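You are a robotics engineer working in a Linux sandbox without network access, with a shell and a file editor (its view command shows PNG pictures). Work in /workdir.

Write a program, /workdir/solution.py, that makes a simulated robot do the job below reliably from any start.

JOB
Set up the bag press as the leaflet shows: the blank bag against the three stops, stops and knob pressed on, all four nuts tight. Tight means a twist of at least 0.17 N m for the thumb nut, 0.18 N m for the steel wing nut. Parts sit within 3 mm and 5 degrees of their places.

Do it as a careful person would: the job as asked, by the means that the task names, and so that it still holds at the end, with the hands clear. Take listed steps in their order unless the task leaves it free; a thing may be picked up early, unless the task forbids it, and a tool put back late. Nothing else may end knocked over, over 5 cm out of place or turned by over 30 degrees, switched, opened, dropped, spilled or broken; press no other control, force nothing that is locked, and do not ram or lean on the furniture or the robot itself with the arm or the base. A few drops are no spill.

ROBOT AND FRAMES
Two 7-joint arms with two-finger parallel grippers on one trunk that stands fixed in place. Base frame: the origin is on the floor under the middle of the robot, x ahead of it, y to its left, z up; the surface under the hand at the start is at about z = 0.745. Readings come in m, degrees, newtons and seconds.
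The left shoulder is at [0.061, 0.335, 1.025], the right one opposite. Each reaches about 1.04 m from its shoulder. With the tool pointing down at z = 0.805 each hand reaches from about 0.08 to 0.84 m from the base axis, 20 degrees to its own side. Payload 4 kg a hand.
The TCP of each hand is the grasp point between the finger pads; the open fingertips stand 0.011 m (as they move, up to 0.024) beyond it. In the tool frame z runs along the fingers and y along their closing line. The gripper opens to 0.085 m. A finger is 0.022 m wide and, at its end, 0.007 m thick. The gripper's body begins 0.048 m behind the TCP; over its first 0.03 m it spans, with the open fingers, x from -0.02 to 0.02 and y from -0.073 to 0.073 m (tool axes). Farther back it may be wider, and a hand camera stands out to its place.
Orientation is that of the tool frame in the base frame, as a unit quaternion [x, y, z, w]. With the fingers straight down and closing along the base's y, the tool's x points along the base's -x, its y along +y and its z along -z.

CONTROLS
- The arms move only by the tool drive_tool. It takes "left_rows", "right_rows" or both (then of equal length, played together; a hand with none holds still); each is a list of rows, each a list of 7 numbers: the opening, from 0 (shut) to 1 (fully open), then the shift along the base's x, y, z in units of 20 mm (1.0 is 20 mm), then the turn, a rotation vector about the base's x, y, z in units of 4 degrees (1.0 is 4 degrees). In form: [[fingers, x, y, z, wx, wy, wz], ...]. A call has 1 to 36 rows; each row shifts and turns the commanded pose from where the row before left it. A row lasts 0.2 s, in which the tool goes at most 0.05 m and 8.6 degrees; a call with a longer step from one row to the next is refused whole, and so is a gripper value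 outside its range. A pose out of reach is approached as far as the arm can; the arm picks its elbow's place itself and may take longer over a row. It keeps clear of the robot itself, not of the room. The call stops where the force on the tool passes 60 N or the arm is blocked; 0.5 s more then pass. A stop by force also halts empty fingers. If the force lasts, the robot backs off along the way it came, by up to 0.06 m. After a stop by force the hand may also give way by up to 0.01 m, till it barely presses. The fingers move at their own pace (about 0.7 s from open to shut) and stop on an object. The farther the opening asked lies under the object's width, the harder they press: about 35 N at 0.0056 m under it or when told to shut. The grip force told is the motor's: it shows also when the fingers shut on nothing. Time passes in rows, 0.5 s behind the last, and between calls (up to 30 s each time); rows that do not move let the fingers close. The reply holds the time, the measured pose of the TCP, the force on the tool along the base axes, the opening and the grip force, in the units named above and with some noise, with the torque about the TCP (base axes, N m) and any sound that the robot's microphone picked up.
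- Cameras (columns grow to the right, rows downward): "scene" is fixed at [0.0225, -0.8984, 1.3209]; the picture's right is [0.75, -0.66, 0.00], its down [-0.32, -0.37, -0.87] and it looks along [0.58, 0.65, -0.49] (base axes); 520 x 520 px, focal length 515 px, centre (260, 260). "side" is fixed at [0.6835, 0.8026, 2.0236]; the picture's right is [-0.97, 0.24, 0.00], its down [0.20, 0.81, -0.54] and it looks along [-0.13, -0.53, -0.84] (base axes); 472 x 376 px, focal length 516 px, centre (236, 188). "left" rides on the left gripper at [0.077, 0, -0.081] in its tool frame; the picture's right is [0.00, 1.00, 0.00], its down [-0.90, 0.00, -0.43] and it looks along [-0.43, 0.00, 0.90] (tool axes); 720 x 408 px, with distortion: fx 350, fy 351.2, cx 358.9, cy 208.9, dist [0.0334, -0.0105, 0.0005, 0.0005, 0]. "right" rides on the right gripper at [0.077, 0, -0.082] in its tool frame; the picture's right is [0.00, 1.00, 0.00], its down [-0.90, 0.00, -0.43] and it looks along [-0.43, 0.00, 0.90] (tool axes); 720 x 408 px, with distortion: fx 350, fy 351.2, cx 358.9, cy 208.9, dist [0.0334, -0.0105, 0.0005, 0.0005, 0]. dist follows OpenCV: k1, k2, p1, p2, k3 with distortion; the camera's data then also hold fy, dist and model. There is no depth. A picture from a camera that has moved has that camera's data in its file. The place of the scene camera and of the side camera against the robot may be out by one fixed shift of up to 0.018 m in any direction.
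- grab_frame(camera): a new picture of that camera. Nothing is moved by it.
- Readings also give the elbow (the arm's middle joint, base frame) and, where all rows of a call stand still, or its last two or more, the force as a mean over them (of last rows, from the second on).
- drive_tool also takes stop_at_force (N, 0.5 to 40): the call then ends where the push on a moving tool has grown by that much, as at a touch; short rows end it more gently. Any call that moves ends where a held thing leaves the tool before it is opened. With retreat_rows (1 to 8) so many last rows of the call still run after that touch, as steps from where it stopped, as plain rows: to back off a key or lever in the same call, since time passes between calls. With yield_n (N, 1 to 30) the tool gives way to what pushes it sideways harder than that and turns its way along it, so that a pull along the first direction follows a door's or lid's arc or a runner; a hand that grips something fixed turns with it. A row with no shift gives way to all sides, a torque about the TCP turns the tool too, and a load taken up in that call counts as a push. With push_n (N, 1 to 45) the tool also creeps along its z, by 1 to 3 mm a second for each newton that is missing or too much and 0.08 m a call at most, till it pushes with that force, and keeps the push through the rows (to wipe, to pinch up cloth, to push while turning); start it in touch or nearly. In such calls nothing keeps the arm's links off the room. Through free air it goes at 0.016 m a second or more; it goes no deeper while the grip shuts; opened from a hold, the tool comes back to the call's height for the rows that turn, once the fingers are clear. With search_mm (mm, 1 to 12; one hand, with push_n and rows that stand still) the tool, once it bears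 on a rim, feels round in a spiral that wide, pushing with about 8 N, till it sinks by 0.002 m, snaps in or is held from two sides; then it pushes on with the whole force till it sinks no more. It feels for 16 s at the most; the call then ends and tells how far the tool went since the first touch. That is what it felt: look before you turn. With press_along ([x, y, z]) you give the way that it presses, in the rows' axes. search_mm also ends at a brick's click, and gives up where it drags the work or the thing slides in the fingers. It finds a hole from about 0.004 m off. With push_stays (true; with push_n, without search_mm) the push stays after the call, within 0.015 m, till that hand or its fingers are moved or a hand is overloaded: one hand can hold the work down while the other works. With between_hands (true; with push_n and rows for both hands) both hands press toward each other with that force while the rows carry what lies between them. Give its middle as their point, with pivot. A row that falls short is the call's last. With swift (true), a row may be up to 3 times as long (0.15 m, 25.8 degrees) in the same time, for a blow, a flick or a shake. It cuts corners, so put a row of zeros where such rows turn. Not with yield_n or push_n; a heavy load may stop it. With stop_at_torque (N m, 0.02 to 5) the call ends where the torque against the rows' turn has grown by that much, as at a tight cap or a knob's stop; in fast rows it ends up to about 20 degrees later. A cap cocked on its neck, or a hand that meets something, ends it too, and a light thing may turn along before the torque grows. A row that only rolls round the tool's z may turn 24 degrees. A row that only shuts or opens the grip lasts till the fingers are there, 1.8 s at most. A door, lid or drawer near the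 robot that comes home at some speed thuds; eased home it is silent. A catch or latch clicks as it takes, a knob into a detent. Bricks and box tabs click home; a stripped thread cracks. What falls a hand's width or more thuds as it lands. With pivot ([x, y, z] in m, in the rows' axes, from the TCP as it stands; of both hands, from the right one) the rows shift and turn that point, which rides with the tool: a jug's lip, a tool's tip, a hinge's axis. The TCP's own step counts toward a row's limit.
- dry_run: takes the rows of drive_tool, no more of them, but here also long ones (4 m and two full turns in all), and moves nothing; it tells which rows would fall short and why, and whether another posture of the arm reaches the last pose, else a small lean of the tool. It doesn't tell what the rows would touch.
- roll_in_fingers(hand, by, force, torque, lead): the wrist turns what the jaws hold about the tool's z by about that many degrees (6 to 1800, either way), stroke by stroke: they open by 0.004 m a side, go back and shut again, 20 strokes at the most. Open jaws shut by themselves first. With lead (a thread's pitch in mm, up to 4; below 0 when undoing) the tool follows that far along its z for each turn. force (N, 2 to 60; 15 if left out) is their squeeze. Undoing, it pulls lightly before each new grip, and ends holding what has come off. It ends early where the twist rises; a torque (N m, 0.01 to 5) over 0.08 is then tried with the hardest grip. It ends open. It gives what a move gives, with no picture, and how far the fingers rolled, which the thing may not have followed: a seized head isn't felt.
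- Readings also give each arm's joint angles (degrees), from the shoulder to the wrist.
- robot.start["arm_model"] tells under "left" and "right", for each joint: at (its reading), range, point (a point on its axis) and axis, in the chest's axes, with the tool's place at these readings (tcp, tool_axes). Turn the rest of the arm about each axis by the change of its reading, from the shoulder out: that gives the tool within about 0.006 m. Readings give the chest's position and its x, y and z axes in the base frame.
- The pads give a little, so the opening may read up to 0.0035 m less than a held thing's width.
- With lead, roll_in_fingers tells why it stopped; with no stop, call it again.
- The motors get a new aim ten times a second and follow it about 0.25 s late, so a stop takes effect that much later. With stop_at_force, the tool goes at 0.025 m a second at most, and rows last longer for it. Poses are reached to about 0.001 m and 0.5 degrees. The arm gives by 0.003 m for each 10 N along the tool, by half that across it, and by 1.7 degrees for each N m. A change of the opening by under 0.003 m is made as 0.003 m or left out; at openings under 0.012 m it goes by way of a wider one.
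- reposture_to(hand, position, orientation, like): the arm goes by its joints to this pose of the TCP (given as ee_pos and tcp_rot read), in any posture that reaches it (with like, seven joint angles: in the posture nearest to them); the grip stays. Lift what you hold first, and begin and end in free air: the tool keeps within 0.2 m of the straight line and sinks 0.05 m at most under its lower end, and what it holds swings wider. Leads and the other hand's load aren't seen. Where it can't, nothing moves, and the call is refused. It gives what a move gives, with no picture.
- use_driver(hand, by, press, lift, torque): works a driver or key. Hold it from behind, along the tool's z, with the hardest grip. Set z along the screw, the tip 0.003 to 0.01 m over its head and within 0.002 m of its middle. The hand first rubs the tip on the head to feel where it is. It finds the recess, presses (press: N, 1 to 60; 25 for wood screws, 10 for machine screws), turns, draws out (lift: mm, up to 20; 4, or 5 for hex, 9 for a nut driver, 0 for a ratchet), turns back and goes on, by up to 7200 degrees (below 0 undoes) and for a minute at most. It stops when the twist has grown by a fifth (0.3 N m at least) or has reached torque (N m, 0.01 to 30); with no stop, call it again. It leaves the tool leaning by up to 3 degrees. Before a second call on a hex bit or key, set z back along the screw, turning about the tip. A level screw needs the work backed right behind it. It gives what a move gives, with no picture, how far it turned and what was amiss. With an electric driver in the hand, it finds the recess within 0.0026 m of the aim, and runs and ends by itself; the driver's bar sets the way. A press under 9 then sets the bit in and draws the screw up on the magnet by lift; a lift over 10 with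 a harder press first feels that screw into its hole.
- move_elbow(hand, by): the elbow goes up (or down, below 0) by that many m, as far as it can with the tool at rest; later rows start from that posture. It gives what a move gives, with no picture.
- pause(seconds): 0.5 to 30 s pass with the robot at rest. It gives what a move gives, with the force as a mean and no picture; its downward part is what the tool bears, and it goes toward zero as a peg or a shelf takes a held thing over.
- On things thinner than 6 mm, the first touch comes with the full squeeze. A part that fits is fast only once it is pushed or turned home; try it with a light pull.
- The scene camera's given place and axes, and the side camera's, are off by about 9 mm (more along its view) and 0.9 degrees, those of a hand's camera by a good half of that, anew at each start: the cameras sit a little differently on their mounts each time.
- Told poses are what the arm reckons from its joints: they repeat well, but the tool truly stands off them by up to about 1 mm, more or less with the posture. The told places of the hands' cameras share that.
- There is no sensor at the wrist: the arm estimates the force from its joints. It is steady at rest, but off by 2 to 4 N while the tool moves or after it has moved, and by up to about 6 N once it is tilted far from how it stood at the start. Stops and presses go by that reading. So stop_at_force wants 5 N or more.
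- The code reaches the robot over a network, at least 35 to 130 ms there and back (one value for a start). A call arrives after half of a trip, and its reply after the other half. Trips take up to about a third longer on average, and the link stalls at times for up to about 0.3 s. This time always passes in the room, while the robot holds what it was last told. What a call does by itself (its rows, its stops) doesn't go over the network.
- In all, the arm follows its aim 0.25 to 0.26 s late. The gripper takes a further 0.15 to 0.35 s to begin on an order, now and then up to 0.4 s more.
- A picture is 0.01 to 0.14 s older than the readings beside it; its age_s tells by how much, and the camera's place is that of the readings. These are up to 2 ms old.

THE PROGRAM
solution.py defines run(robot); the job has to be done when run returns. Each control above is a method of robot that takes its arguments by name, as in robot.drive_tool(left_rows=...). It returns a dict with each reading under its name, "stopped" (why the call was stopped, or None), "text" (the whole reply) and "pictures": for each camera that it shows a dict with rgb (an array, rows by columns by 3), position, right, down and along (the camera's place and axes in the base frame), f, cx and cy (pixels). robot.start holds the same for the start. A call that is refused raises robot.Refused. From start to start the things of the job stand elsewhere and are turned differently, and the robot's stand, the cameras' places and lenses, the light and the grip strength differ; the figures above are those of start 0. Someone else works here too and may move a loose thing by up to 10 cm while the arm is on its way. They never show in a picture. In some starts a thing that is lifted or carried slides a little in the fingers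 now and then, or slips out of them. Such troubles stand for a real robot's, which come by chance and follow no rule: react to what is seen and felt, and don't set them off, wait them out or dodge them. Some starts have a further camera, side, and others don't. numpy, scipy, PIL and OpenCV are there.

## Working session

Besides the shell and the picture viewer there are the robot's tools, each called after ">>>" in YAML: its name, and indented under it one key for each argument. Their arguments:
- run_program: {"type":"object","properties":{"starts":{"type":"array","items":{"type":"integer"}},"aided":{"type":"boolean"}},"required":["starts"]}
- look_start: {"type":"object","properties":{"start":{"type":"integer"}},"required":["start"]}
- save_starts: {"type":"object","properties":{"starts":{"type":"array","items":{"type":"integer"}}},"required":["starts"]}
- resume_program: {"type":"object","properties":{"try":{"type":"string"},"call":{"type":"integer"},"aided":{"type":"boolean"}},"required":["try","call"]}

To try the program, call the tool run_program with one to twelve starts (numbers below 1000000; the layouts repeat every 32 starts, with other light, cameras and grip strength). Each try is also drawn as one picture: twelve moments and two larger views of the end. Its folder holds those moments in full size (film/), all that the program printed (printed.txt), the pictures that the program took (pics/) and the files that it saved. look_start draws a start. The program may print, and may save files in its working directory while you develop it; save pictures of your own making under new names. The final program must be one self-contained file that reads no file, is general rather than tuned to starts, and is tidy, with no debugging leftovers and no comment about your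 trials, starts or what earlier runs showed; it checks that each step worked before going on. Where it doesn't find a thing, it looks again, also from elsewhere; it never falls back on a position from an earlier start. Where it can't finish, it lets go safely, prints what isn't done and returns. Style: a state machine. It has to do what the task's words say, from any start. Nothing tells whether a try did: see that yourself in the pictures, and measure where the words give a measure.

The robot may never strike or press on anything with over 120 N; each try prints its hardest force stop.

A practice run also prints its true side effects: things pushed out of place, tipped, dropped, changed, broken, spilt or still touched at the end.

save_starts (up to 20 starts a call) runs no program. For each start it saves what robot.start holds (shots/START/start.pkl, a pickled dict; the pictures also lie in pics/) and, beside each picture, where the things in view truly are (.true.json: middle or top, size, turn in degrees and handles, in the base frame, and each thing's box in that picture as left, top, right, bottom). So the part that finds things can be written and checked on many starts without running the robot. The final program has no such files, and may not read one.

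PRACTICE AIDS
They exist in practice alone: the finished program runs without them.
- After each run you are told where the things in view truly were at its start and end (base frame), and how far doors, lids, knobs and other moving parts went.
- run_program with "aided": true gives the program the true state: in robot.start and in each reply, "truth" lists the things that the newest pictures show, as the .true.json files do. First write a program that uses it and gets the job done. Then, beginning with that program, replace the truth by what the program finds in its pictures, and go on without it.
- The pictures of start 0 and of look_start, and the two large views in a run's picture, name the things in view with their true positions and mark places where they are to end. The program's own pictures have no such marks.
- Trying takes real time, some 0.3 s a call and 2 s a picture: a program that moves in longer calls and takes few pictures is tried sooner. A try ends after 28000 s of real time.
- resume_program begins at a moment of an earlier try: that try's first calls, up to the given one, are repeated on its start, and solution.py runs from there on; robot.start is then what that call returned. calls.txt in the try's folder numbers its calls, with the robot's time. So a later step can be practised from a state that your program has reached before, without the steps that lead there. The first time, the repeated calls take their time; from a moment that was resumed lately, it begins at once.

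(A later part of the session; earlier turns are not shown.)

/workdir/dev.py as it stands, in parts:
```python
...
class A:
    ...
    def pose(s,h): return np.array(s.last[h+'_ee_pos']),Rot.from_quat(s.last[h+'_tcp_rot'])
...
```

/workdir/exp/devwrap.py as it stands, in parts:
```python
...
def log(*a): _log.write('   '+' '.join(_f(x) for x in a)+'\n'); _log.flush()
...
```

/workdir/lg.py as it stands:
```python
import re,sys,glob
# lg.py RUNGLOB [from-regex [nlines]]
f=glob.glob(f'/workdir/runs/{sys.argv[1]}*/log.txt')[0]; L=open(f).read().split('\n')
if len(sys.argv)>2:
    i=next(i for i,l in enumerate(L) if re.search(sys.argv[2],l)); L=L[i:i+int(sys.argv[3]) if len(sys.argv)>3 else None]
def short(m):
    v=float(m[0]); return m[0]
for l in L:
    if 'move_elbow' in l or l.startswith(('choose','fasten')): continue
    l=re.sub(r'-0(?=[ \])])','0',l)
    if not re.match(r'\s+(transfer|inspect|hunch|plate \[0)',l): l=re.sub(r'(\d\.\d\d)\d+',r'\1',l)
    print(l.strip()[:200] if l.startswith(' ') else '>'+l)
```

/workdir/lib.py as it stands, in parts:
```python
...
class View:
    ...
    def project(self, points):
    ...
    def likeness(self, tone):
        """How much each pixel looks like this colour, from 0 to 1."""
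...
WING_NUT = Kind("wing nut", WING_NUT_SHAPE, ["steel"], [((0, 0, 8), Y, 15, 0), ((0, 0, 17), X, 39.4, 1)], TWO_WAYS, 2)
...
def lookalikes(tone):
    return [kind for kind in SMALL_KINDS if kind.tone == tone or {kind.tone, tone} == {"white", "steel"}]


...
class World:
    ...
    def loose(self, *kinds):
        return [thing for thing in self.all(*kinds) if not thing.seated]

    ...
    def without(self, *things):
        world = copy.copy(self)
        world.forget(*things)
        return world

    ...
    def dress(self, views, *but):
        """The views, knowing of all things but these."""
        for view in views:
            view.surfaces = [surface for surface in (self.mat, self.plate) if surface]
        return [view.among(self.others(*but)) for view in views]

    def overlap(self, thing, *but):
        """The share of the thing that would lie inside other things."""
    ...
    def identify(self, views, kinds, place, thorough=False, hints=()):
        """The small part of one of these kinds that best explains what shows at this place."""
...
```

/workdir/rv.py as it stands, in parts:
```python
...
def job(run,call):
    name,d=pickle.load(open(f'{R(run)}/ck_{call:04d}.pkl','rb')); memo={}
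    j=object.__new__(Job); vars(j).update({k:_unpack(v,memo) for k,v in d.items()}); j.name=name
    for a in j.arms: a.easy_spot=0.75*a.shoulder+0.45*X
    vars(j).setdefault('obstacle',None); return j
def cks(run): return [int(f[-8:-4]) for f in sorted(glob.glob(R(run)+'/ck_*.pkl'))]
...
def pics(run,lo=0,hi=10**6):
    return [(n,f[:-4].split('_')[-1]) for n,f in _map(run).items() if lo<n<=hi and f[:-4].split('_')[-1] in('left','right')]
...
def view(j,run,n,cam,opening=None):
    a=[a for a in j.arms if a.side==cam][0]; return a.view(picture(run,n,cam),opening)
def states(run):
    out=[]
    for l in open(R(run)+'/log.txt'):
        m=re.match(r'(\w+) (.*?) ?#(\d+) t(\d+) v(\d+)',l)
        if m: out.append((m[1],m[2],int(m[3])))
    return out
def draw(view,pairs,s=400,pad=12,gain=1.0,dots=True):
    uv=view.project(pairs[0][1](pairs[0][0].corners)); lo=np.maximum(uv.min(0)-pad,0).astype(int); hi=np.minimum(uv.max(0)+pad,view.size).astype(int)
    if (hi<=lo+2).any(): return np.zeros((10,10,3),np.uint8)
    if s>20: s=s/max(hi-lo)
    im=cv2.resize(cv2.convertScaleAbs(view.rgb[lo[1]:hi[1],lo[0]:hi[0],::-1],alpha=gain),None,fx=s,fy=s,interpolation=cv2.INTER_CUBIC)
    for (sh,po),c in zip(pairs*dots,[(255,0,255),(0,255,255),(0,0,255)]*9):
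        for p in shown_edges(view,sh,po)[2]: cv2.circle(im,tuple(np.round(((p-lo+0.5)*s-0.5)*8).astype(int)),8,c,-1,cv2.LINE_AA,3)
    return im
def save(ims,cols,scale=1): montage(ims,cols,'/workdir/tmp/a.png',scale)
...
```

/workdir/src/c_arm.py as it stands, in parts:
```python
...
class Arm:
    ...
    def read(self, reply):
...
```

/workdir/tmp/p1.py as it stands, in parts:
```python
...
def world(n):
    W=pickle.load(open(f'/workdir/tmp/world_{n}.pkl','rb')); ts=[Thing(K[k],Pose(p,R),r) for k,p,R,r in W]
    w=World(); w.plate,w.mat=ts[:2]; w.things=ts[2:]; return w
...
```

```bash
cd /workdir && cat src/a_geom.py
```

```text
"""Sets up the bag press as its leaflet shows.

The program is a state machine.  Every state does one thing, checks the outcome
in the hand cameras' pictures or by touch, and names the state that follows.
Lengths are in metres and angles in degrees, unless a name says otherwise.
"""
import copy
import dataclasses
import functools
import itertools

import cv2
import numpy as np
from scipy import fft, sparse
from scipy.sparse.csgraph import connected_components
from scipy.sparse.linalg import spsolve
from scipy.spatial import ConvexHull
from scipy.spatial.distance import cdist
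from scipy.spatial.transform import Rotation

MM = 1e-3
X, Y, Z = np.eye(3)
MAT_THICKNESS, PLATE_THICKNESS = 9 * MM, 18 * MM
BENCH_LEVEL = 0.745
MAT_LEVEL = BENCH_LEVEL + MAT_THICKNESS
PLATE_LEVEL = MAT_LEVEL + PLATE_THICKNESS


# ---------------------------------------------------------------- poses

def unit(v):
    return v / np.maximum(np.linalg.norm(v, axis=-1, keepdims=True), 1e-12)


def turn(axis, degrees):
    return Rotation.from_rotvec(np.radians(degrees) * np.asarray(axis, float)).as_matrix()


def rotation_vector(matrix):
    return Rotation.from_matrix(matrix).as_rotvec(degrees=True)


def wrap(degrees, period=360.0):
    return (degrees + period / 2) % period - period / 2


def heading(v):
    return float(np.degrees(np.arctan2(v[1], v[0])))


def angle_between(a, b):
    return float(np.degrees(np.arccos(np.clip(unit(a) @ unit(b), -1, 1))))


def ramp(value, low, high):
    return np.clip((value - low) / (high - low), 0, 1)


class Pose:
    """A rigid motion; `a @ b` chains two of them and `a(points)` maps points."""

    def __init__(self, p=(0, 0, 0), R=np.eye(3)):
        self.p, self.R = np.array(p, float), np.array(R, float)

    def __matmul__(self, other):
        return Pose(self(other.p), self.R @ other.R)

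    def __call__(self, points):
        return np.asarray(points, float) @ self.R.T + self.p

    @property
    def inv(self):
        return Pose(-self.p @ self.R, self.R.T)

    @property
    def yaw(self):
        return heading(self.R[:, 0])

    @property
    def tilt(self):
        return angle_between(self.R[:, 2], Z)

    def shifted(self, by):
        return Pose(self.p + by, self.R)

    def raised(self, by):
        return self.shifted(by * Z)

    def turned(self, R, about):
        return Pose(about + R @ (self.p - about), R @ self.R)


def placed(x=0.0, y=0.0, z=0.0, yaw=0.0):
    return Pose((x, y, z), turn(Z, yaw))


# ---------------------------------------------------------------- shapes

def box(x0, x1, y0, y1, z0, z1):
    return np.array(list(itertools.product((x0, x1), (y0, y1), (z0, z1))), float)


def lathe(profile, at=(0, 0), sides=24, axes=(0, 1, 2)):
    """Corners of a turned body; the profile lists (radius, height)."""
    a = (np.arange(sides) + 0.5) * 2 * np.pi / sides
    points = np.zeros((len(profile) * sides, 3))
    points[:, axes] = np.vstack([np.c_[at[0] + r * np.cos(a), at[1] + r * np.sin(a), np.full(sides, h)]
                                 for r, h in profile])
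    return points


def slab(outline, y0, y1):
    """Corners of a plate whose outline is drawn in x and z."""
    return np.array([(x, y, z) for x, z in outline for y in (y0, y1)], float)


def disc(centre, normal, radius):
    return np.array(centre, float) * MM, np.array(normal, float), radius * MM


class Shape:
    """A union of convex pieces (corners in mm) whose edges are rounded by the fillet, with round marks on its faces."""

    def __init__(self, pieces, marks=(), step=1.5, fillet=0.0):
        self.pieces = [np.asarray(p) * MM for p in pieces]
        self.marks, self.fillet = marks, fillet * MM
        self.corners = np.vstack(self.pieces)
        self.centre = (self.corners.min(0) + self.corners.max(0)) / 2
        self.radius = np.linalg.norm(self.corners - self.centre, axis=1).max()
        self.boxes = np.array([np.c_[p.min(0), p.max(0)].ravel() for p in self.pieces])
        hulls = [ConvexHull(p) for p in self.pieces]
        self.planes = [np.unique(h.equations.round(7), axis=0) for h in hulls]
        rows = [row for h in hulls for row in self._creases(h, step * MM)]
        rows = np.array(rows)
        rows = rows[self._is_crease(rows[:, :3], rows[:, 3:6], rows[:, 6:9])]
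        rings = [row for mark in marks for row in self._ring(*mark)]
        self.is_mark = np.arange(len(rows) + len(rings)) >= len(rows)
        rows = np.vstack([rows] + rings)
        self.points, self.tangents, self.n1, self.n2 = (rows[:, i:i + 3] for i in (0, 3, 6, 9))
        self.weights = rows[:, 12] / (step * MM)
        self.smooth = ((self.n1 * self.n2).sum(1) > np.cos(np.radians(35))) & ~self.is_mark

    @staticmethod
    def _creases(hull, step):
        for i, (face, neighbours) in enumerate(zip(hull.simplices, hull.neighbors)):
            for k, j in enumerate(neighbours):
                n1, n2 = hull.equations[i, :3], hull.equations[j, :3]
                if j > i and n1 @ n2 < 0.9999:
                    a, b = hull.points[np.delete(face, k)]
                    length = np.linalg.norm(b - a)
                    count = max(1, round(length / step))
                    for s in (np.arange(count) + 0.5) / count:
                        yield np.r_[a + s * (b - a), (b - a) / length, n1, n2, length / count]

    def _is_crease(self, points, tangents, normals):
        """Drops edges that are buried, or are mere seams between two pieces."""
        across = np.cross(tangents, normals)
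        filled = np.zeros(len(points))
        for a in np.radians(np.arange(7.5, 360, 15)):
            filled += self.contains(points + 0.1 * MM * (np.cos(a) * normals + np.sin(a) * across))
        owners = sum((points @ p[:, :3].T + p[:, 3]).max(1) < 0.02 * MM for p in self.planes)
        return (owners == 1) | ((filled != 12) & (filled != 24))

    @staticmethod
    def _ring(centre, normal, radius):
        u = unit(np.cross(normal, (0.6, 0.7, 0.4)))
        v = np.cross(normal, u)
        for a in np.arange(16) * np.pi / 8:
            out = np.cos(a) * u + np.sin(a) * v
            yield np.r_[centre + radius * out, np.cross(normal, out), normal, normal, 1.5 * MM]

    def gaps(self, points):
        """About how far the points lie outside; below zero inside."""
        return np.min([(points @ p[:, :3].T + p[:, 3]).max(1) for p in self.planes], 0)

    def contains(self, points, margin=0.0):
        return self.gaps(points) < margin

    def hides(self, points, eye, margin=-0.05 * MM):
        """Which of the points this shape hides from the eye (both in its own frame)."""
        hidden = np.zeros(len(points), bool)
        for p in self.planes:
            here = points @ p[:, :3].T + p[:, 3] - margin
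            rate = p[:, :3] @ eye + p[:, 3] - margin - here
            t = -here / np.where(np.abs(rate) < 1e-12, 1e-12, rate)
            enter = np.where(rate < 0, t, 0).max(1)
            leave = np.where(rate >= 0, t, 1).min(1)
            hidden |= np.maximum(enter, 0) < np.minimum(leave, 1)
        return hidden

    def visible(self, eye):
        """The edge points that show as edges from the eye: their indices, and where on the fillet they show."""
        sight = unit(eye - self.points)
        a, b = (sight * self.n1).sum(1), (sight * self.n2).sum(1)
        shown = np.flatnonzero(np.where(self.smooth, a * b < 0, np.maximum(a, b) > np.where(self.is_mark, 0.3, 0.02)))
        shown = shown[~self.hides(self.points[shown], eye)]
        n1, n2, a, b = self.n1[shown], self.n2[shown], a[shown, None], b[shown, None]
        outward = unit(np.where(a * b < 0, np.abs(b) * n1 + np.abs(a) * n2, n1 + n2))
        return shown, self.points[shown] + self.fillet * (outward - (n1 + n2) / (1 + (n1 * n2).sum(1, keepdims=True)))


# ---------------------------------------------------------------- pictures

class View:
    """A picture with its camera; `mount` corrects the camera's told place and `grey` its colour cast."""

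    def __init__(self, picture, mount=Pose(), grey=np.ones(3)):
        axes = np.array([picture["right"], picture["down"], picture["along"]], float).T
        self.told = Pose(picture["position"], Rotation.from_matrix(axes).as_matrix())
        self.pose = self.told @ mount
        self.rgb = np.ascontiguousarray(picture["rgb"])
        self.focal = np.array([picture["f"], picture.get("fy", picture["f"])])
        self.middle = np.array([picture["cx"], picture["cy"]])
        self.dist = np.array(picture.get("dist", np.zeros(5)), float)
        self.size = np.array(self.rgb.shape[1::-1])
        self.smooth = cv2.GaussianBlur(self.rgb.astype(np.float32), (0, 0), 0.7)
        self.grey = grey
        self.blockers, self.surfaces, self.tones = [], [], {}

    def project(self, points):
        local = (np.asarray(points, float) - self.pose.p) @ self.pose.R
        depth = np.maximum(local[..., 2], 1e-3)
        x, y = np.clip(local[..., 0] / depth, -2, 2), np.clip(local[..., 1] / depth, -2, 2)
        k1, k2, p1, p2, _ = self.dist
        r2 = np.minimum(x * x + y * y, 3)
        gain = 1 + k1 * r2 + k2 * r2 * r2
        return np.stack([x * gain + 2 * p1 * x * y + p2 * (r2 + 2 * x * x),
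                         y * gain + 2 * p2 * x * y + p1 * (r2 + 2 * y * y)], -1) * self.focal + self.middle

    def normalised(self, pixels):
        K = np.array([[self.focal[0], 0, self.middle[0]], [0, self.focal[1], self.middle[1]], [0, 0, 1]])
        return cv2.undistortPoints(np.array(pixels, float).reshape(-1, 1, 2), K, self.dist).reshape(-1, 2)

    def on_level(self, pixels, z):
        n = self.normalised(pixels)
        rays = np.c_[n, np.ones(len(n))] @ self.pose.R.T
        return self.pose.p + rays * ((z - self.pose.p[2]) / np.minimum(rays[:, 2], -1e-3))[:, None]

    def within(self, pixels, border=3):
        return ((pixels > border) & (pixels < self.size - 1 - border)).all(-1)

    def among(self, things):
        """The same view, knowing that these things may stand in the way."""
        view = copy.copy(self)
        view.blockers = self.blockers + [(thing.shape, thing.pose, -0.3 * MM) for thing in things]
        view.__dict__.pop("open_area", None)
        return view

    def hidden(self, points):
        hidden = np.zeros(len(points), bool)
        sight = unit(points - self.pose.p)
        for shape, pose, margin in self.blockers:
            offset = pose(shape.centre) - self.pose.p
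            near = np.flatnonzero(offset @ offset - (sight @ offset) ** 2 < (shape.radius + MM) ** 2)
            if len(near):
                back = pose.inv
                hidden[near] |= shape.hides(back(points[near]), back(self.pose.p), margin)
        return hidden

    def sees(self, points, border=3):
        """Which points lie in the picture and behind none of the known things in the way."""
        return self.within(self.project(points), border) & ~self.hidden(points)

    def coarse_points(self, z):
        """Where the rays through every fourth pixel meet this level."""
        grid = np.stack(np.meshgrid(*(np.arange(1.5, n, 4) for n in self.size)), -1)
        return self.on_level(grid.reshape(-1, 2), z), grid.shape[:2]

    def open_area(self):
        """The pixels in which no known thing covers the bench."""
        points, shape = self.coarse_points(BENCH_LEVEL + 0.01)
        covered = cv2.dilate(self.hidden(points).reshape(shape).astype(np.uint8), np.ones((3, 3), np.uint8))
        return 1 - cv2.resize(covered, tuple(self.size), interpolation=cv2.INTER_NEAREST)

    def sample(self, pixels, image=None):
        pixels = pixels.astype(np.float32)
        return cv2.remap(self.smooth if image is None else image, pixels[..., 0], pixels[..., 1],
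                         cv2.INTER_LINEAR, borderMode=cv2.BORDER_REPLICATE)

    def surroundings(self):
        """The colour of the bare surface round each pixel: a median over the surface that the pixel shows."""
        small = cv2.resize(self.rgb, tuple(self.size // 4), interpolation=cv2.INTER_AREA)
        surface = np.zeros(small.shape[:2], int)
        for number, thing in enumerate(self.surfaces, 1):
            points = thing.pose.inv(self.coarse_points(thing.pose.p[2] - 0.1 * MM)[0])
            surface[thing.shape.contains(points).reshape(surface.shape)] = number
        neutral = (np.indices(surface.shape).sum(0) % 2 * 255).astype(np.uint8)[..., None]
        around = small.copy()
        for number in np.unique(surface):
            counted = (surface == number) & (self.open_area[::4, ::4] > 0)
            around[surface == number] = cv2.medianBlur(np.where(counted[..., None], small, neutral), 31)[surface == number]
        return cv2.resize(around, tuple(self.size), interpolation=cv2.INTER_NEAREST)

    def likeness(self, tone):
        """How much each pixel looks like this colour, from 0 to 1."""
        if not self.tones:
            r, g, b = (self.smooth / self.grey + 6).astype(np.float32).transpose(2, 0, 1)
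            top, low = np.maximum(np.maximum(r, g), b), np.minimum(np.minimum(r, g), b)
            around = (self.surroundings() / self.grey + 6).astype(np.float32)
            lift = top / around.max(2)
            plain = ramp(low / top, 0.74, 0.86)
            paler = ramp(low / top - around.min(2) / around.max(2), 0.08, 0.18)
            white = plain * np.maximum(ramp(lift, 1.06, 1.22), paler * ramp(lift, 0.7, 0.9))
            shade = (r + g + b) / around.sum(2)
            black = ramp(low / top, 0.62, 0.76) * np.maximum(ramp(shade, 0.82, 0.66), paler * ramp(shade, 1.05, 0.9))
            self.tones.update(
                yellow=ramp((np.minimum(r, g) - b) / top, 0.3, 0.42),
                orange=ramp((r - b) / r, 0.58, 0.7) * ramp((r - g) / r, 0.2, 0.3) * ramp((g - b) / r, 0.1, 0.2),
                red=ramp((r - g) / r, 0.27, 0.38) * ramp((g - b) / r, 0.2, 0.1),
                green=ramp((g - r) / g, 0.08, 0.18),
                blue=ramp((b - r) / b, 0.16, 0.3) * ramp((b - g) / b, 0.02, 0.1),
                wood=ramp((r - b) / r, 0.12, 0.24) * ramp((r - g) / r, 0.02, 0.08),
                steel=np.maximum(np.maximum(white, plain * paler), 0.6 * black), black=black, white=white, plain=plain)
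        return self.tones[tone]

    def silhouette(self, shape, pose, origin, size):
        mask = np.zeros((size, size), np.float32)
        for piece in shape.pieces:
            pixels = np.round((self.project(pose(piece)) - origin) * 8).astype(np.int32)
            cv2.fillConvexPoly(mask, cv2.convexHull(pixels), 1, cv2.LINE_8, 3)
        return mask


# ---------------------------------------------------------------- fitting shapes to edges

EDGE_CONTRAST = 0.06


def shown_edges(view, shape, pose):
    """The shape's visible edge points: indices, places, pixels and normals in the picture."""
    index, points = shape.visible(pose.inv(view.pose.p))
    seen = view.sees(pose(points))
    index, points = index[seen], pose(points[seen])
    pixels = view.project(points)
    along = unit(view.project(points + 0.1 * MM * shape.tangents[index] @ pose.R.T) - pixels)
    return index, points, pixels, along[:, ::-1] * (1, -1)


def edge_offsets(view, pixels, normals, reach):
    """Looks across each expected edge: how far off the real one lies, and its contrast."""
    steps = np.arange(-reach - 1.5, reach + 1.6, 0.5)
    line = pixels[:, None] + steps[:, None] * normals[:, None]
    along = (normals[:, ::-1] * (1, -1))[:, None]
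    profile = sum(view.sample(line + k * along) for k in (-1, 0, 1)) / 3
    slope = np.linalg.norm(profile[:, 2:] - profile[:, :-2], axis=2) / np.sqrt(3)
    slope /= profile.mean((1, 2))[:, None] + 20
    steps = steps[2:-2]
    before, mid, after = slope[:, :-2], slope[:, 1:-1], slope[:, 2:]
    merit = mid / (mid + EDGE_CONTRAST) * np.exp(-0.5 * (steps / reach) ** 2) * ((mid >= before) & (mid > after))
    row, best = np.arange(len(mid)), merit.argmax(1)
    before, mid, after = before[row, best], mid[row, best], after[row, best]
    fine = 0.25 * (after - before) / np.maximum(2 * mid - before - after, 1e-6)
    return steps[best] + np.clip(fine, -0.25, 0.25), mid * (merit[row, best] > 0)


def edge_support(views, shape, pose):
    """How much of the shape's edges the pictures bear out, and how much of them they should show."""
    good = total = 0.0
    for view in views:
        index, _, pixels, normals = shown_edges(view, shape, pose)
        if len(index):
            offset, contrast = edge_offsets(view, pixels, normals, 2)
            merit = contrast ** 2 / (contrast ** 2 + (0.5 * EDGE_CONTRAST) ** 2) * np.exp(-0.5 * (offset / 0.8) ** 2)
            good += merit @ shape.weights[index]
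            total += shape.weights[index].sum()
    return good, total


def edge_score(views, shape, pose):
    good, total = edge_support(views, shape, pose)
    return good / (total + 3)


def fit(views, shape, pose, slack, reaches=(6, 4, 3, 2, 2), axes=np.eye(3), anchor=None):
    """Moves the shape onto the edges in the pictures.

    `slack` tells how far it may stray from the anchor: mm along the three axes, degrees about them.
    """
    anchor = anchor or pose
    stiffness = 1 / (np.array(slack, float) * np.r_[[MM] * 3, [np.pi / 180] * 3]) ** 2
    for reach in reaches:
        centre = pose(shape.centre)
        rates, offsets, weights = [], [], []
        for view in views:
            index, points, pixels, normals = shown_edges(view, shape, pose)
            if len(index):
                offset, contrast = edge_offsets(view, pixels, normals, reach)
                rate = np.stack([((view.project(points + 1e-5 * a) - pixels) * normals).sum(1) for a in np.eye(3)], 1) / 1e-5
                rates.append(np.c_[rate @ axes, np.cross(points - centre, rate) @ axes])
                offsets.append(offset)
                weights.append(shape.weights[index] * contrast ** 2 / (contrast ** 2 + EDGE_CONTRAST ** 2))
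        if not rates:
            break
        J, offset, weight = np.vstack(rates), np.concatenate(offsets), np.concatenate(weights)
        strayed = np.r_[(centre - anchor(shape.centre)) @ axes, np.radians(rotation_vector(pose.R @ anchor.R.T)) @ axes]
        step = np.zeros(6)
        for scale in reach * np.array([0.7, 0.4, 0.25, 0.25]):
            w = weight / (1 + ((offset - J @ step) / scale) ** 2) ** 2
            step = np.linalg.solve(J.T @ (J * w[:, None]) + np.diag(stiffness), J.T @ (w * offset) - stiffness * strayed)
        pose = pose.turned(Rotation.from_rotvec(axes @ step[3:]).as_matrix(), centre).shifted(axes @ step[:3])
    return pose
```

```bash
cd /workdir && python3 lg.py 030_start128 'inspect wing nut #384' 60; ls runs/030_start128 | head -30 | tr '\n' ' '; ls runs/030_start128 | grep -E "v06[0-9]"
```

```text
>inspect wing nut #384 t784 v63 right
inspect wing nut False
TROUBLE it is not where it was seen
>recover wing nut #388 t788 v64 right
>search wing nut #388 t788 v64 right
plate's pins [-6.5 17.8 20.1] -90.0 0 0
leaflet's easel [39.4 281.9 112.8] -90.1 0.09 0
bag's stand [-312.9 156.5 -7.5] -89.7 0 0
bag [-314.3 154.3 43.9] -89.7 91.9 0.82
squeegee [503.0 129.0 -9.6] 30.1 89.9 0.71
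holder [309.8 150.0 -9.4] 89.9 0.14 1.19
knob [429.4 -152.5 -5.3] 2.4 1.25 1.12
keeper [400.5 62.8 -14.7] -90.0 0.53 1.29
keeper [381.6 217.2 -15.3] 21.0 3.8 1.21
thumb nut [214.8 -80.1 -11.0] 1.35 0.07 1.22
stop [243.6 -179.2 -9.3] -1.86 0.30 1.18
stop [303.7 -176.5 -10.3] 8.6 0.44 1.11
stop [381.5 -96.6 -10.2] 1.58 1.26 1.07
thumb nut [272.3 -79.6 -10.0] 0.79 0 1.26
rest [-83.0 -95.2 11.0] -90.0 0 1.22
rest [83.0 -95.2 11.0] -90.0 0 1.16
hinge block [-118.0 119.2 10.5] -90.0 0 1.34
hinge block [118.0 119.2 10.5] -90.0 0 1.38
hinge bar [0.69 92.2 22.0] -90.0 0 0.96
screen [0.33 0.12 17.5] -89.8 0 1.05
jaw [-53.3 95.5 23.0] -90.0 0 1.33
jaw [58.9 98.2 23.0] -90.0 0 1.31
wing nut [-52.9 102.1 42.8] 159.3 0 1.11
wing nut [235.3 3.6 -12.3] -54.6 90.3 0.92
plate [0.596 -0.031 0.772] -90.0 hunches ((0.614 white [493.5 -203.1]) (0.555 white [526.5 -215.1]) (0.578 white [46.5 -171.5]))
>inspect wing nut #397 t806 v64 right
inspect wing nut False
TROUBLE it is not where it was seen
>recover wing nut #402 t815 v65 right
>track_plate wing nut #402 t815 v65 right
plate [-0.67 -0.13 0] -0.02 (1.13)
>search wing nut #406 t824 v65 right
plate's pins [-6.5 17.8 20.1] -90.0 0 0
leaflet's easel [39.2 282.6 112.8] -90.1 0.09 0
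bag's stand [-313.1 157.0 -7.5] -89.7 0 0
bag [-314.5 154.9 43.9] -89.7 91.9 0.82
squeegee [502.8 129.9 -9.6] 30.1 89.9 0.71
holder [309.6 150.8 -9.4] 89.9 0.14 1.19
knob [429.3 -151.6 -5.3] 2.4 1.25 1.12
keeper [400.3 63.6 -14.7] -90.0 0.53 1.29
keeper [381.4 218.0 -15.3] 21.0 3.8 1.21
thumb nut [214.7 -79.4 -11.0] 1.35 0.07 1.22
stop [243.5 -178.4 -9.3] -1.86 0.30 1.18
stop [303.6 -175.7 -10.3] 8.6 0.44 1.11
stop [381.4 -95.8 -10.2] 1.58 1.26 1.07
thumb nut [272.2 -78.8 -10.0] 0.79 0 1.26
rest [-83.0 -95.2 11.0] -90.0 0 1.22
rest [83.0 -95.2 11.0] -90.0 0 1.16
hinge block [-118.0 119.2 10.5] -90.0 0 1.34
calls.txt ck_0037.pkl ck_0041.pkl ck_0045.pkl ck_0055.pkl ck_0058.pkl ck_0064.pkl ck_0069.pkl ck_0079.pkl ck_0081.pkl ck_0087.pkl ck_0091.pkl ck_0101.pkl ck_0107.pkl ck_0118.pkl ck_0120.pkl ck_0126.pkl ck_0130.pkl ck_0134.pkl ck_0145.pkl ck_0151.pkl ck_0162.pkl ck_0164.pkl ck_0170.pkl ck_0174.pkl ck_0185.pkl ck_0187.pkl ck_0195.pkl ck_0199.pkl ck_0203.pkl v060_check.jpg
v061_inspect.jpg
v062_pregrasp.jpg
v063_inspect.jpg
v064_inspect.jpg
v065_inspect.jpg
v066_inspect.jpg
v067_inspect.jpg
```

```bash
cd /workdir && cat exp/devwrap.py; cat mon.py; cat tr.sh
```

```text
import pickle,os,sys,json,time,io,traceback
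_log=open('log.txt','w'); _S={'n':0,'t':0.0,'pic':0,'t0':time.time()}
def _f(x):
    if isinstance(x,np.ndarray): return '['+' '.join(_f(float(v)) for v in x.ravel())+']'
    if isinstance(x,(float,np.floating)): return f'{x:.1f}' if abs(x)>=2 else f'{x:.3f}'.rstrip('0').rstrip('.') or '0'
    if isinstance(x,(tuple,list)): return '('+' '.join(_f(v) for v in x)+')'
    return str(x).replace('\n',' / ').replace('; the commanded pose is now the measured one','').replace('it sank and bears again, or is held from two sides','sank')
def log(*a): _log.write('   '+' '.join(_f(x) for x in a)+'\n'); _log.flush()
def log_miss(arm):
    if distance(arm.aim,arm.pose)>3.5*MM:
        t=arm.reply['text']; log('MISS',(arm.pose.p-arm.aim.p)/MM,rotation_vector(arm.pose.R@arm.aim.R.T),arm.force,t[t.index('chest axes'):].partition('\n')[2][:300])
def log_world(w):
    for t in w.things: log('  ',t.kind.name,w.plate.pose.inv(t.place)/MM,t.pose.yaw,t.pose.tilt,t.rating)
    log('plate',w.plate.pose.p,w.plate.pose.yaw,'hunches',[(r,k[0].tone,w.plate.pose.inv(p)[:2]/MM) for r,k,p in w.hunches])
def log_transfer(t):
    a,b=t.start@t.take,t.goal@t.hold
    log('transfer',t.arm.side,'final' if t.final else 'ROUGH' if t.rough else 'STAGE',t.cost,'w',t.width/MM,'pick',a.p,*yaw_and_lean(a.R),'put',b.p,*yaw_and_lean(b.R))
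def show(tag,view,*pairs):
    uv=view.project(pairs[0][1](pairs[0][0].corners)); lo=np.maximum(uv.min(0)-40,0).astype(int); hi=np.minimum(uv.max(0)+40,view.size).astype(int)
    if (hi<=lo+2).any(): lo,hi=np.zeros(2,int),view.size
    s=400/max(hi-lo); im=cv2.resize(np.ascontiguousarray(view.rgb[lo[1]:hi[1],lo[0]:hi[0],::-1]),None,fx=s,fy=s,interpolation=cv2.INTER_CUBIC)
    for sh,po in pairs:
        for p in shown_edges(view,sh,po)[2]: cv2.circle(im,tuple(np.round(((p-lo+0.5)*s-0.5)*8).astype(int)),8,(255,0,255),-1,cv2.LINE_AA,3)
    _S['pic']+=1; cv2.imwrite(f"v{_S['pic']:03d}_{tag}.jpg",im); log('pic',_S['pic'])if 0 else None
def snap(tag,arm):
    for cam in ('scene',arm.side):
        _S['pic']+=1; cv2.imwrite(f"v{_S['pic']:03d}_{tag}_{cam}.jpg",arm.robot.grab_frame(camera=cam)['pictures'][cam]['rgb'][:,:,::-1])
class _Counting:
    def __init__(s,r): s._r=r; s.start=r.start; s.Refused=r.Refused
    def __getattr__(s,name):
        def call(**kw):
            try: reply=getattr(s._r,name)(**kw)
            except s.Refused as e: log('REFUSED',name,str(e)[:300]); raise
            _S['n']+=1; _S['t']=reply.get('t',_S['t']); text=reply.get('text') or ''
            if name in('move_elbow','reposture_to'): log(name,kw.get('by'))
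            if not reply.get('stopped') and ('measured one' in text or 'push_n' in kw): log('TEXT',[l for l in text.split('\n') if not l.startswith(('left','right','chest','t:'))])
            if 'heard' in text: log('HEARD',text[text.index('heard'):].split('\n')[0])
            if reply.get('stopped') and not ({'stop_at_force','push_n','stop_at_torque'}&set(kw) and 'limit' not in reply['stopped'] and 'left' not in reply['stopped'][30:]): log('STOPPED',reply['stopped'][:250])
            return reply
        return call
_KINDS={k.name:k for k in list(globals().values()) if isinstance(k,Kind)}
_CLS={c.__name__:c for c in (Pose,Thing,World,Arm,Step,Transfer)}
def _pack(o,memo):
    if isinstance(o,Kind): return ('@kind',o.name)
    if isinstance(o,(Shape,_Counting)): return None
    if type(o).__name__ in _CLS:
        if id(o) not in memo: memo[id(o)]={'@cls':type(o).__name__}; memo[id(o)].update({k:_pack(v,memo) for k,v in vars(o).items() if k not in('reply','pins')})
        return memo[id(o)]
    if isinstance(o,(list,tuple)): return type(o)(_pack(v,memo) for v in o)
    return o
def _unpack(o,memo):
    if isinstance(o,tuple) and o and isinstance(o[0],str) and o[0]=='@kind': return _KINDS[o[1]]
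    if isinstance(o,dict) and '@cls' in o:
        if id(o) not in memo:
            x=memo[id(o)]=object.__new__(_CLS[o['@cls']]); vars(x).update({k:_unpack(v,memo) for k,v in o.items() if k!='@cls'})
            if isinstance(x,Thing): x.shape=x.kind.shape
        return memo[id(o)]
    if isinstance(o,(list,tuple)): return type(o)(_unpack(v,memo) for v in o)
    return o
def _wrap(name,f):
    def state(self):
        if name in('choose','fasten','carry','seat','check','align_bag'):
            memo={}; pickle.dump((name,{k:_pack(v,memo) for k,v in vars(self).items()}),open(f"ck_{_S['n']:04d}.pkl",'wb'))
        _log.write(f"{name} {self.steps[0].kind.name if self.steps else ''} #{_S['n']} t{_S['t']:.0f} v{_S['pic']+1} {self.arm.side if self.arm else ''}\n"); _log.flush()
        if name=='choose' and len(self.steps)<=CONF.get('until',-1): return None
        if time.time()-_S['t0']>CONF.get('real',3600): log('OUT OF TIME'); return None
        try: return f(self)
        except Trouble as e:
            log('TROUBLE',e); _S['troubles']=_S.get('troubles',0)+1
            if _S['troubles']>=CONF.get('troubles',99): return None
            raise
    return state
for _n in 'find_plate survey choose follow_hunch search inspect plan sight_bar grasp carry set_down seat lay_bag fasten press screw_thumb_nut screw_wing_nut align_bag check track_plate recover give_up finish'.split():
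    setattr(Job,_n,_wrap(_n,getattr(Job,_n)))
CONF=json.load(open('/workdir/tmp/conf.json')); HOOK=None
def run(robot):
    r=_Counting(robot); t0=time.time()
    if robot.start['t']>1 and CONF.get('resume'):
        found=[]
        for ck in CONF['resume']:
            name,d=pickle.load(open(ck,'rb'))
            found.append((sum(np.linalg.norm(a['pose']['p']-np.array(robot.start[a['side']+'_ee_pos'])) for a in d['arms']) if 'left_ee_pos' in robot.start else 0,ck,name,d))
        _,ck,name,d=min(found,key=lambda f:f[0]); memo={}
        job=object.__new__(Job); vars(job).update({k:_unpack(v,memo) for k,v in d.items()}); job.robot=r; _S['n']=int(ck[-8:-4]); log('resumed',ck)
        for a in job.arms: a.robot=r; a.reply=robot.start
        if 'left_ee_pos' not in robot.start:
            rep=r.pause(seconds=.5)
            for a in job.arms: a.read(rep)
        fresh=leaflet_steps(); fresh=fresh[len(fresh)-len(job.steps):]
        job.steps=fresh if not CONF.get('keep_steps') else job.steps
        first=getattr(job,CONF.get('state') or name)
    else: job=Job(r); first=job.find_plate
    if CONF.get('only'): job.steps=[s for s in job.steps if s.kind.name in CONF['only']]
    try:
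        if HOOK: first=HOOK(job) or first
        if first!='end': job.run(first)
    except Exception: log(traceback.format_exc()); raise
    finally: print('left',len(job.steps),'t',round(_S['t']),'real',round(time.time()-t0),'calls',_S['n'])
import sys,glob,cv2
from dev import montage
fs=[f for a in sys.argv[3:] for f in sorted(glob.glob(a))]
montage([cv2.imread(f) for f in fs],int(sys.argv[1]),'/workdir/tmp/a.png',float(sys.argv[2]))
print([f.split('/')[-1] for f in fs])
#!/bin/bash
# tr.sh RUNNO : troubles and last state of each start
for d in /workdir/runs/$1_*; do echo "== $(basename $d) $(tail -1 $d/printed.txt | cut -c1-100)"; awk '/^[a-z_]+ /{s=$0} /TROUBLE|Traceback|Error|REFUSED|STOPPED|OUT OF|HEARD.*(crack|thud)/{print "  " s " ->" substr($0,3,170)} END{print "  last: " s}' $d/log.txt; done
```

```bash
cd /workdir && cat > tmp/r1.py <<'E'
from rv import *
run='030_start128'
S=states(run); print(S[-22:])
j=job(run,max(c for c in cks(run) if c<=384))
P=pics(run,384,388); print(P)
V=[view(j,run,*p,0.085) for p in P]
th=[t for t in j.world.loose(WING_NUT)][0]
print(th.pose.p,th.pose.tilt,th.rating)
w=j.world.without(th)
t=w.identify(w.dress(V),lookalikes('steel'),th.place,True,[th]); print(t.kind.name,t.rating,t.pose.p,t.pose.tilt,w.overlap(t))
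save([draw(v,[(t.shape,t.pose)],pad=40,dots=d) for v in V for d in (0,1)],4)
E
./py tmp/r1.py
```

```text
[('recover', 'wing nut', 388), ('choose', 'wing nut', 388), ('search', 'wing nut', 388), ('choose', 'wing nut', 397), ('inspect', 'wing nut', 397), ('recover', 'wing nut', 402), ('choose', 'wing nut', 402), ('track_plate', 'wing nut', 402), ('choose', 'wing nut', 406), ('search', 'wing nut', 406), ('choose', 'wing nut', 414), ('inspect', 'wing nut', 414), ('recover', 'wing nut', 418), ('choose', 'wing nut', 418), ('search', 'wing nut', 418), ('choose', 'wing nut', 427), ('inspect', 'wing nut', 427), ('recover', 'wing nut', 432), ('choose', 'wing nut', 432), ('search', 'wing nut', 432), ('choose', 'wing nut', 441), ('inspect', 'wing nut', 441)]
[(386, 'right'), (388, 'right')]
[ 0.61 -0.26  0.77] 117.43662133527293 1.0593615815743487
wing nut 0.328074064930334 [ 0.59 -0.27  0.76] 50.817417188194646 0.0
```

View /workdir/tmp/a.png

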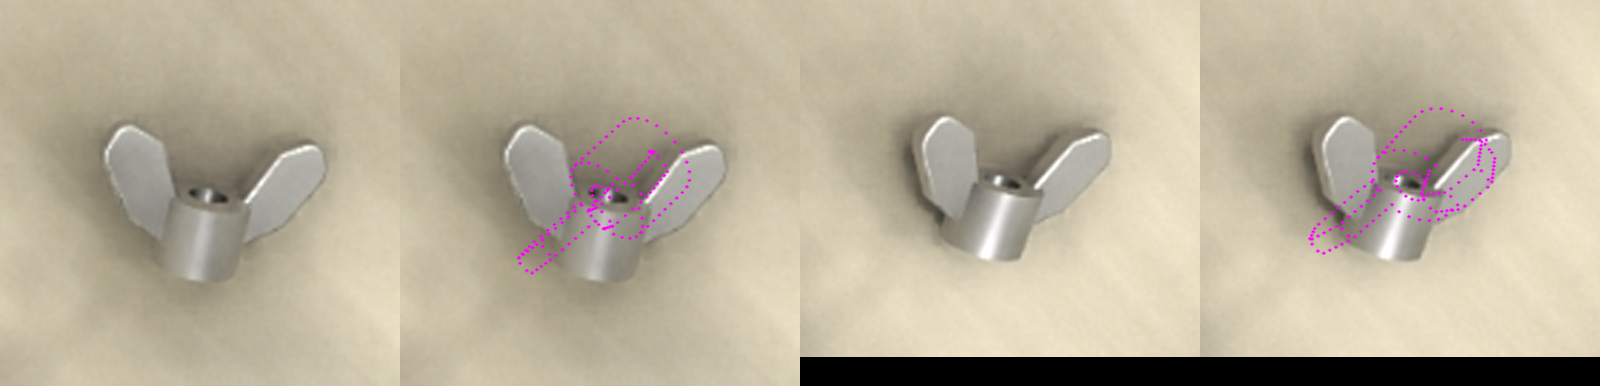

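```bash
cd /workdir && cat > tmp/r1.py <<'E'
from rv import *
run='030_start128'
j=job(run,max(c for c in cks(run) if c<=384))
P=pics(run,384,388); print(P)
V=[view(j,run,*p,0.085) for p in P]
th=[t for t in j.world.loose(WING_NUT)][0]
print(th.place,th.pose.tilt,th.rating, [a.grey for a in j.arms])
w=j.world.without(th); D=w.dress(V)
ims=[]
for v in D:
    uv=v.project(th.place).astype(int); sl=np.s_[max(uv[1]-90,0):uv[1]+90,max(uv[0]-90,0):uv[0]+90]
    ims.append(cv2.resize(v.rgb[sl][:,:,::-1],None,fx=2,fy=2)); 
    for tone in('steel','white','black'): ims.append(cv2.resize(np.repeat((v.likeness(tone)[sl]*255).astype(np.uint8)[...,None],3,2),None,fx=2,fy=2))
print(V[0].rgb[int(uv[1])+10,int(uv[0])],V[0].rgb[int(uv[1])-80,int(uv[0])])
save(ims,4)
E
./py tmp/r1.py; python3 lg.py 030_start128 'inspect wing nut #3[5-7]' 30
```

```text
[(386, 'right'), (388, 'right')]
[ 0.61 -0.27  0.76] 117.43662133527293 1.0593615815743487 [array([1.1 , 1.02, 0.88], dtype=float32), array([1.08, 1.02, 0.9 ], dtype=float32)]
[202 191 167] [196 186 161]
>inspect wing nut #368 t758 v61 right
inspect wing nut ([-1.375 -0.599 0.804] [0.562 -0.505 0.757] -39.4 117.5 1.059)
>plan wing nut #372 t766 v62 right
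transfer right ROUGH 2.5 w 33.1 pick [0.552 -0.513 0.771] -90.0 [0 0 0] put [0.603 -0.266 0.78] -90.0 [0 0 0]
>grasp wing nut #372 t766 v62 right
pregrasp [-0.40 -0.22 0] [0 0 0.15] (72.6 123.9) 0.57
gripped 0.01 0.03 [-1.11 2.5 7.2]
>carry wing nut #378 t777 v63 right
>set_down wing nut #380 t779 v63 right
set down [-0.25 -0.57 -0.18] None
>inspect wing nut #384 t784 v63 right
inspect wing nut False
TROUBLE it is not where it was seen
>recover wing nut #388 t788 v64 right
>search wing nut #388 t788 v64 right
plate's pins [-6.5 17.8 20.1] -90.0 0 0
leaflet's easel [39.4 281.9 112.8] -90.1 0.09 0
bag's stand [-312.9 156.5 -7.5] -89.7 0 0
bag [-314.3 154.3 43.9] -89.7 91.9 0.82
squeegee [503.0 129.0 -9.6] 30.1 89.9 0.71
holder [309.8 150.0 -9.4] 89.9 0.14 1.19
knob [429.4 -152.5 -5.3] 2.4 1.25 1.12
keeper [400.5 62.8 -14.7] -90.0 0.53 1.29
keeper [381.6 217.2 -15.3] 21.0 3.8 1.21
thumb nut [214.8 -80.1 -11.0] 1.35 0.07 1.22
stop [243.6 -179.2 -9.3] -1.86 0.30 1.18
stop [303.7 -176.5 -10.3] 8.6 0.44 1.11
```

View /workdir/tmp/a.png

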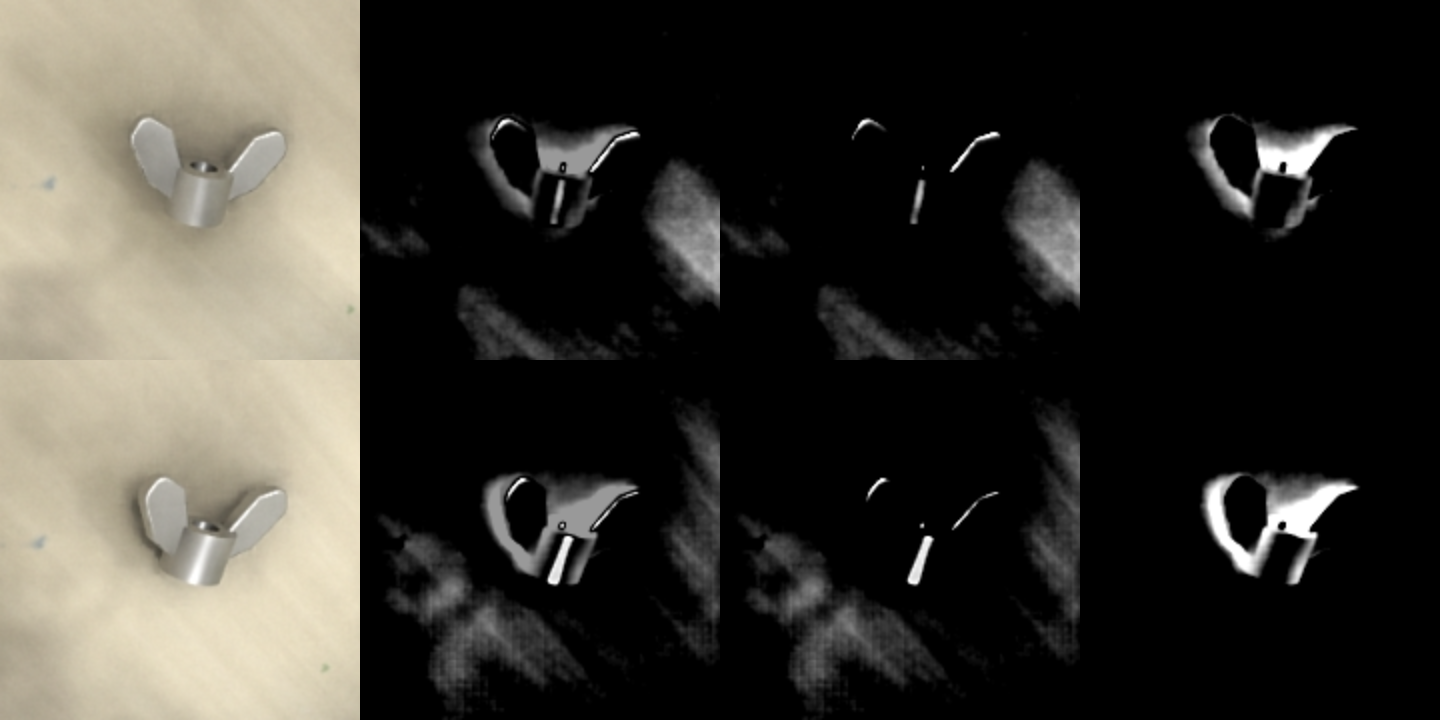

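```bash
cd /workdir && ls runs | tr '\n' ' '; echo; ls tmp/*.py tmp/*.pkl | tr '\n' ' '; echo; ls *.py; du -sh runs; df -h /workdir | tail -1
```

```text
003_start0 004_start1 005_start0 006_start0 007_start0 008_start34 008_start36 009_start32 009_start39 009_start42 009_start46 009_start47 009_start51 009_start53 009_start55 009_start57 009_start59 009_start62 009_start63 010_start59 011_start59 012_start59 013_start59 014_start59 015_start59 016_start59 017_start59 018_start64 018_start68 018_start74 018_start79 018_start85 018_start87 018_start94 018_start95 019_start74 019_start85 019_start94 020_start74 021_start74 022_start74 023_start74 024_start74 025_start74 026_start74 027_start100 027_start101 027_start106 027_start108 027_start113 027_start96 028_start113 029_start128 029_start129 029_start132 029_start133 029_start149 029_start151 030_start128 030_start129 030_start130 030_start132 030_start133 030_start142 030_start149 030_start151 
tmp/b1.py tmp/ba.py tmp/ba_left.pkl tmp/ba_right.pkl tmp/c1.py tmp/c2.py tmp/c3.py tmp/c5.py tmp/c6.py tmp/cal.py tmp/cal59.pkl tmp/det.py tmp/e1.py tmp/e2.py tmp/e3.py tmp/e4.py tmp/e5.py tmp/ed.py tmp/g1.py tmp/g2.py tmp/g3.py tmp/g4.py tmp/g5.py tmp/g6.py tmp/g7.py tmp/g8.py tmp/h1.py tmp/h2.py tmp/h3.py tmp/h4.py tmp/h5.py tmp/h6.py tmp/h7.py tmp/h8.py tmp/h9.py tmp/l1.py tmp/l2.py tmp/l3.py tmp/l4.py tmp/l5.py tmp/l6.py tmp/leaf.py tmp/m.py tmp/m1.py tmp/p1.py tmp/p2.py tmp/p3.py tmp/pad.py tmp/q1.py tmp/q2.py tmp/q3.py tmp/q4.py tmp/q5.py tmp/r1.py tmp/s1.py tmp/state_s59_nut.pkl tmp/state_s59_nut2.pkl tmp/state_s59_survey.pkl tmp/t.py tmp/t2.py tmp/w1.py tmp/world_64.pkl tmp/world_68.pkl tmp/world_74.pkl tmp/world_79.pkl tmp/world_85.pkl tmp/world_87.pkl tmp/world_94.pkl tmp/world_95.pkl tmp/z1.py tmp/z2.py 
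build.py
dev.py
harness.py
lg.py
lib.py
meas.py
mon.py
rv.py
solution.py
sv.py
tv.py
2.0G	runs
/dev/vda        252G  3.7G   78G   5% /
```

```bash
cd /workdir && cat > tmp/r2.py <<'E'
from rv import *
ims=[]
for run in sorted(glob.glob('/workdir/runs/0[23][0-9]_*')):
    if not os.path.exists(run+'/log.txt') or int(run.split('/')[-1][:3])<27: continue
    L=open(run+'/log.txt').read().split('\n'); seen=0
    for i,l in enumerate(L):
        if 'TROUBLE it is not where it was seen' in l:
            k=max(n for n in range(i) if L[n].startswith('inspect')); m=re.match(r'(\w+) (.*?) ?#(\d+)',L[k]); n=int(m[3])
            if '128' in run and n>390: continue
            try: P=pics(run,n)[:2]
            except Exception as e: continue
            j=job(run,max(c for c in cks(run) if c<=n))
            v=view(j,run,*P[0],0.085); im=cv2.resize(v.rgb[:,:,::-1],None,fx=.55,fy=.55,interpolation=cv2.INTER_AREA)
            cv2.putText(im,f"{run[-12:]} {n} {m[2]}",(5,15),0,.5,(0,0,255),1); ims.append(im); print(run[-12:],n,m[2])
save(ims,4)
E
./py tmp/r2.py
```

```text
027_start101 95 stop
027_start106 158 hinge block
027_start113 240 stop
029_start129 336 wing nut
029_start133 109 hinge block
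030_start128 384 wing nut
030_start129 59 rest
030_start130 274 jaw
030_start130 278 jaw
030_start133 115 hinge block
030_start133 251 wing nut
030_start142 552 wing nut
030_start151 70 rest
030_start151 335 wing nut
```

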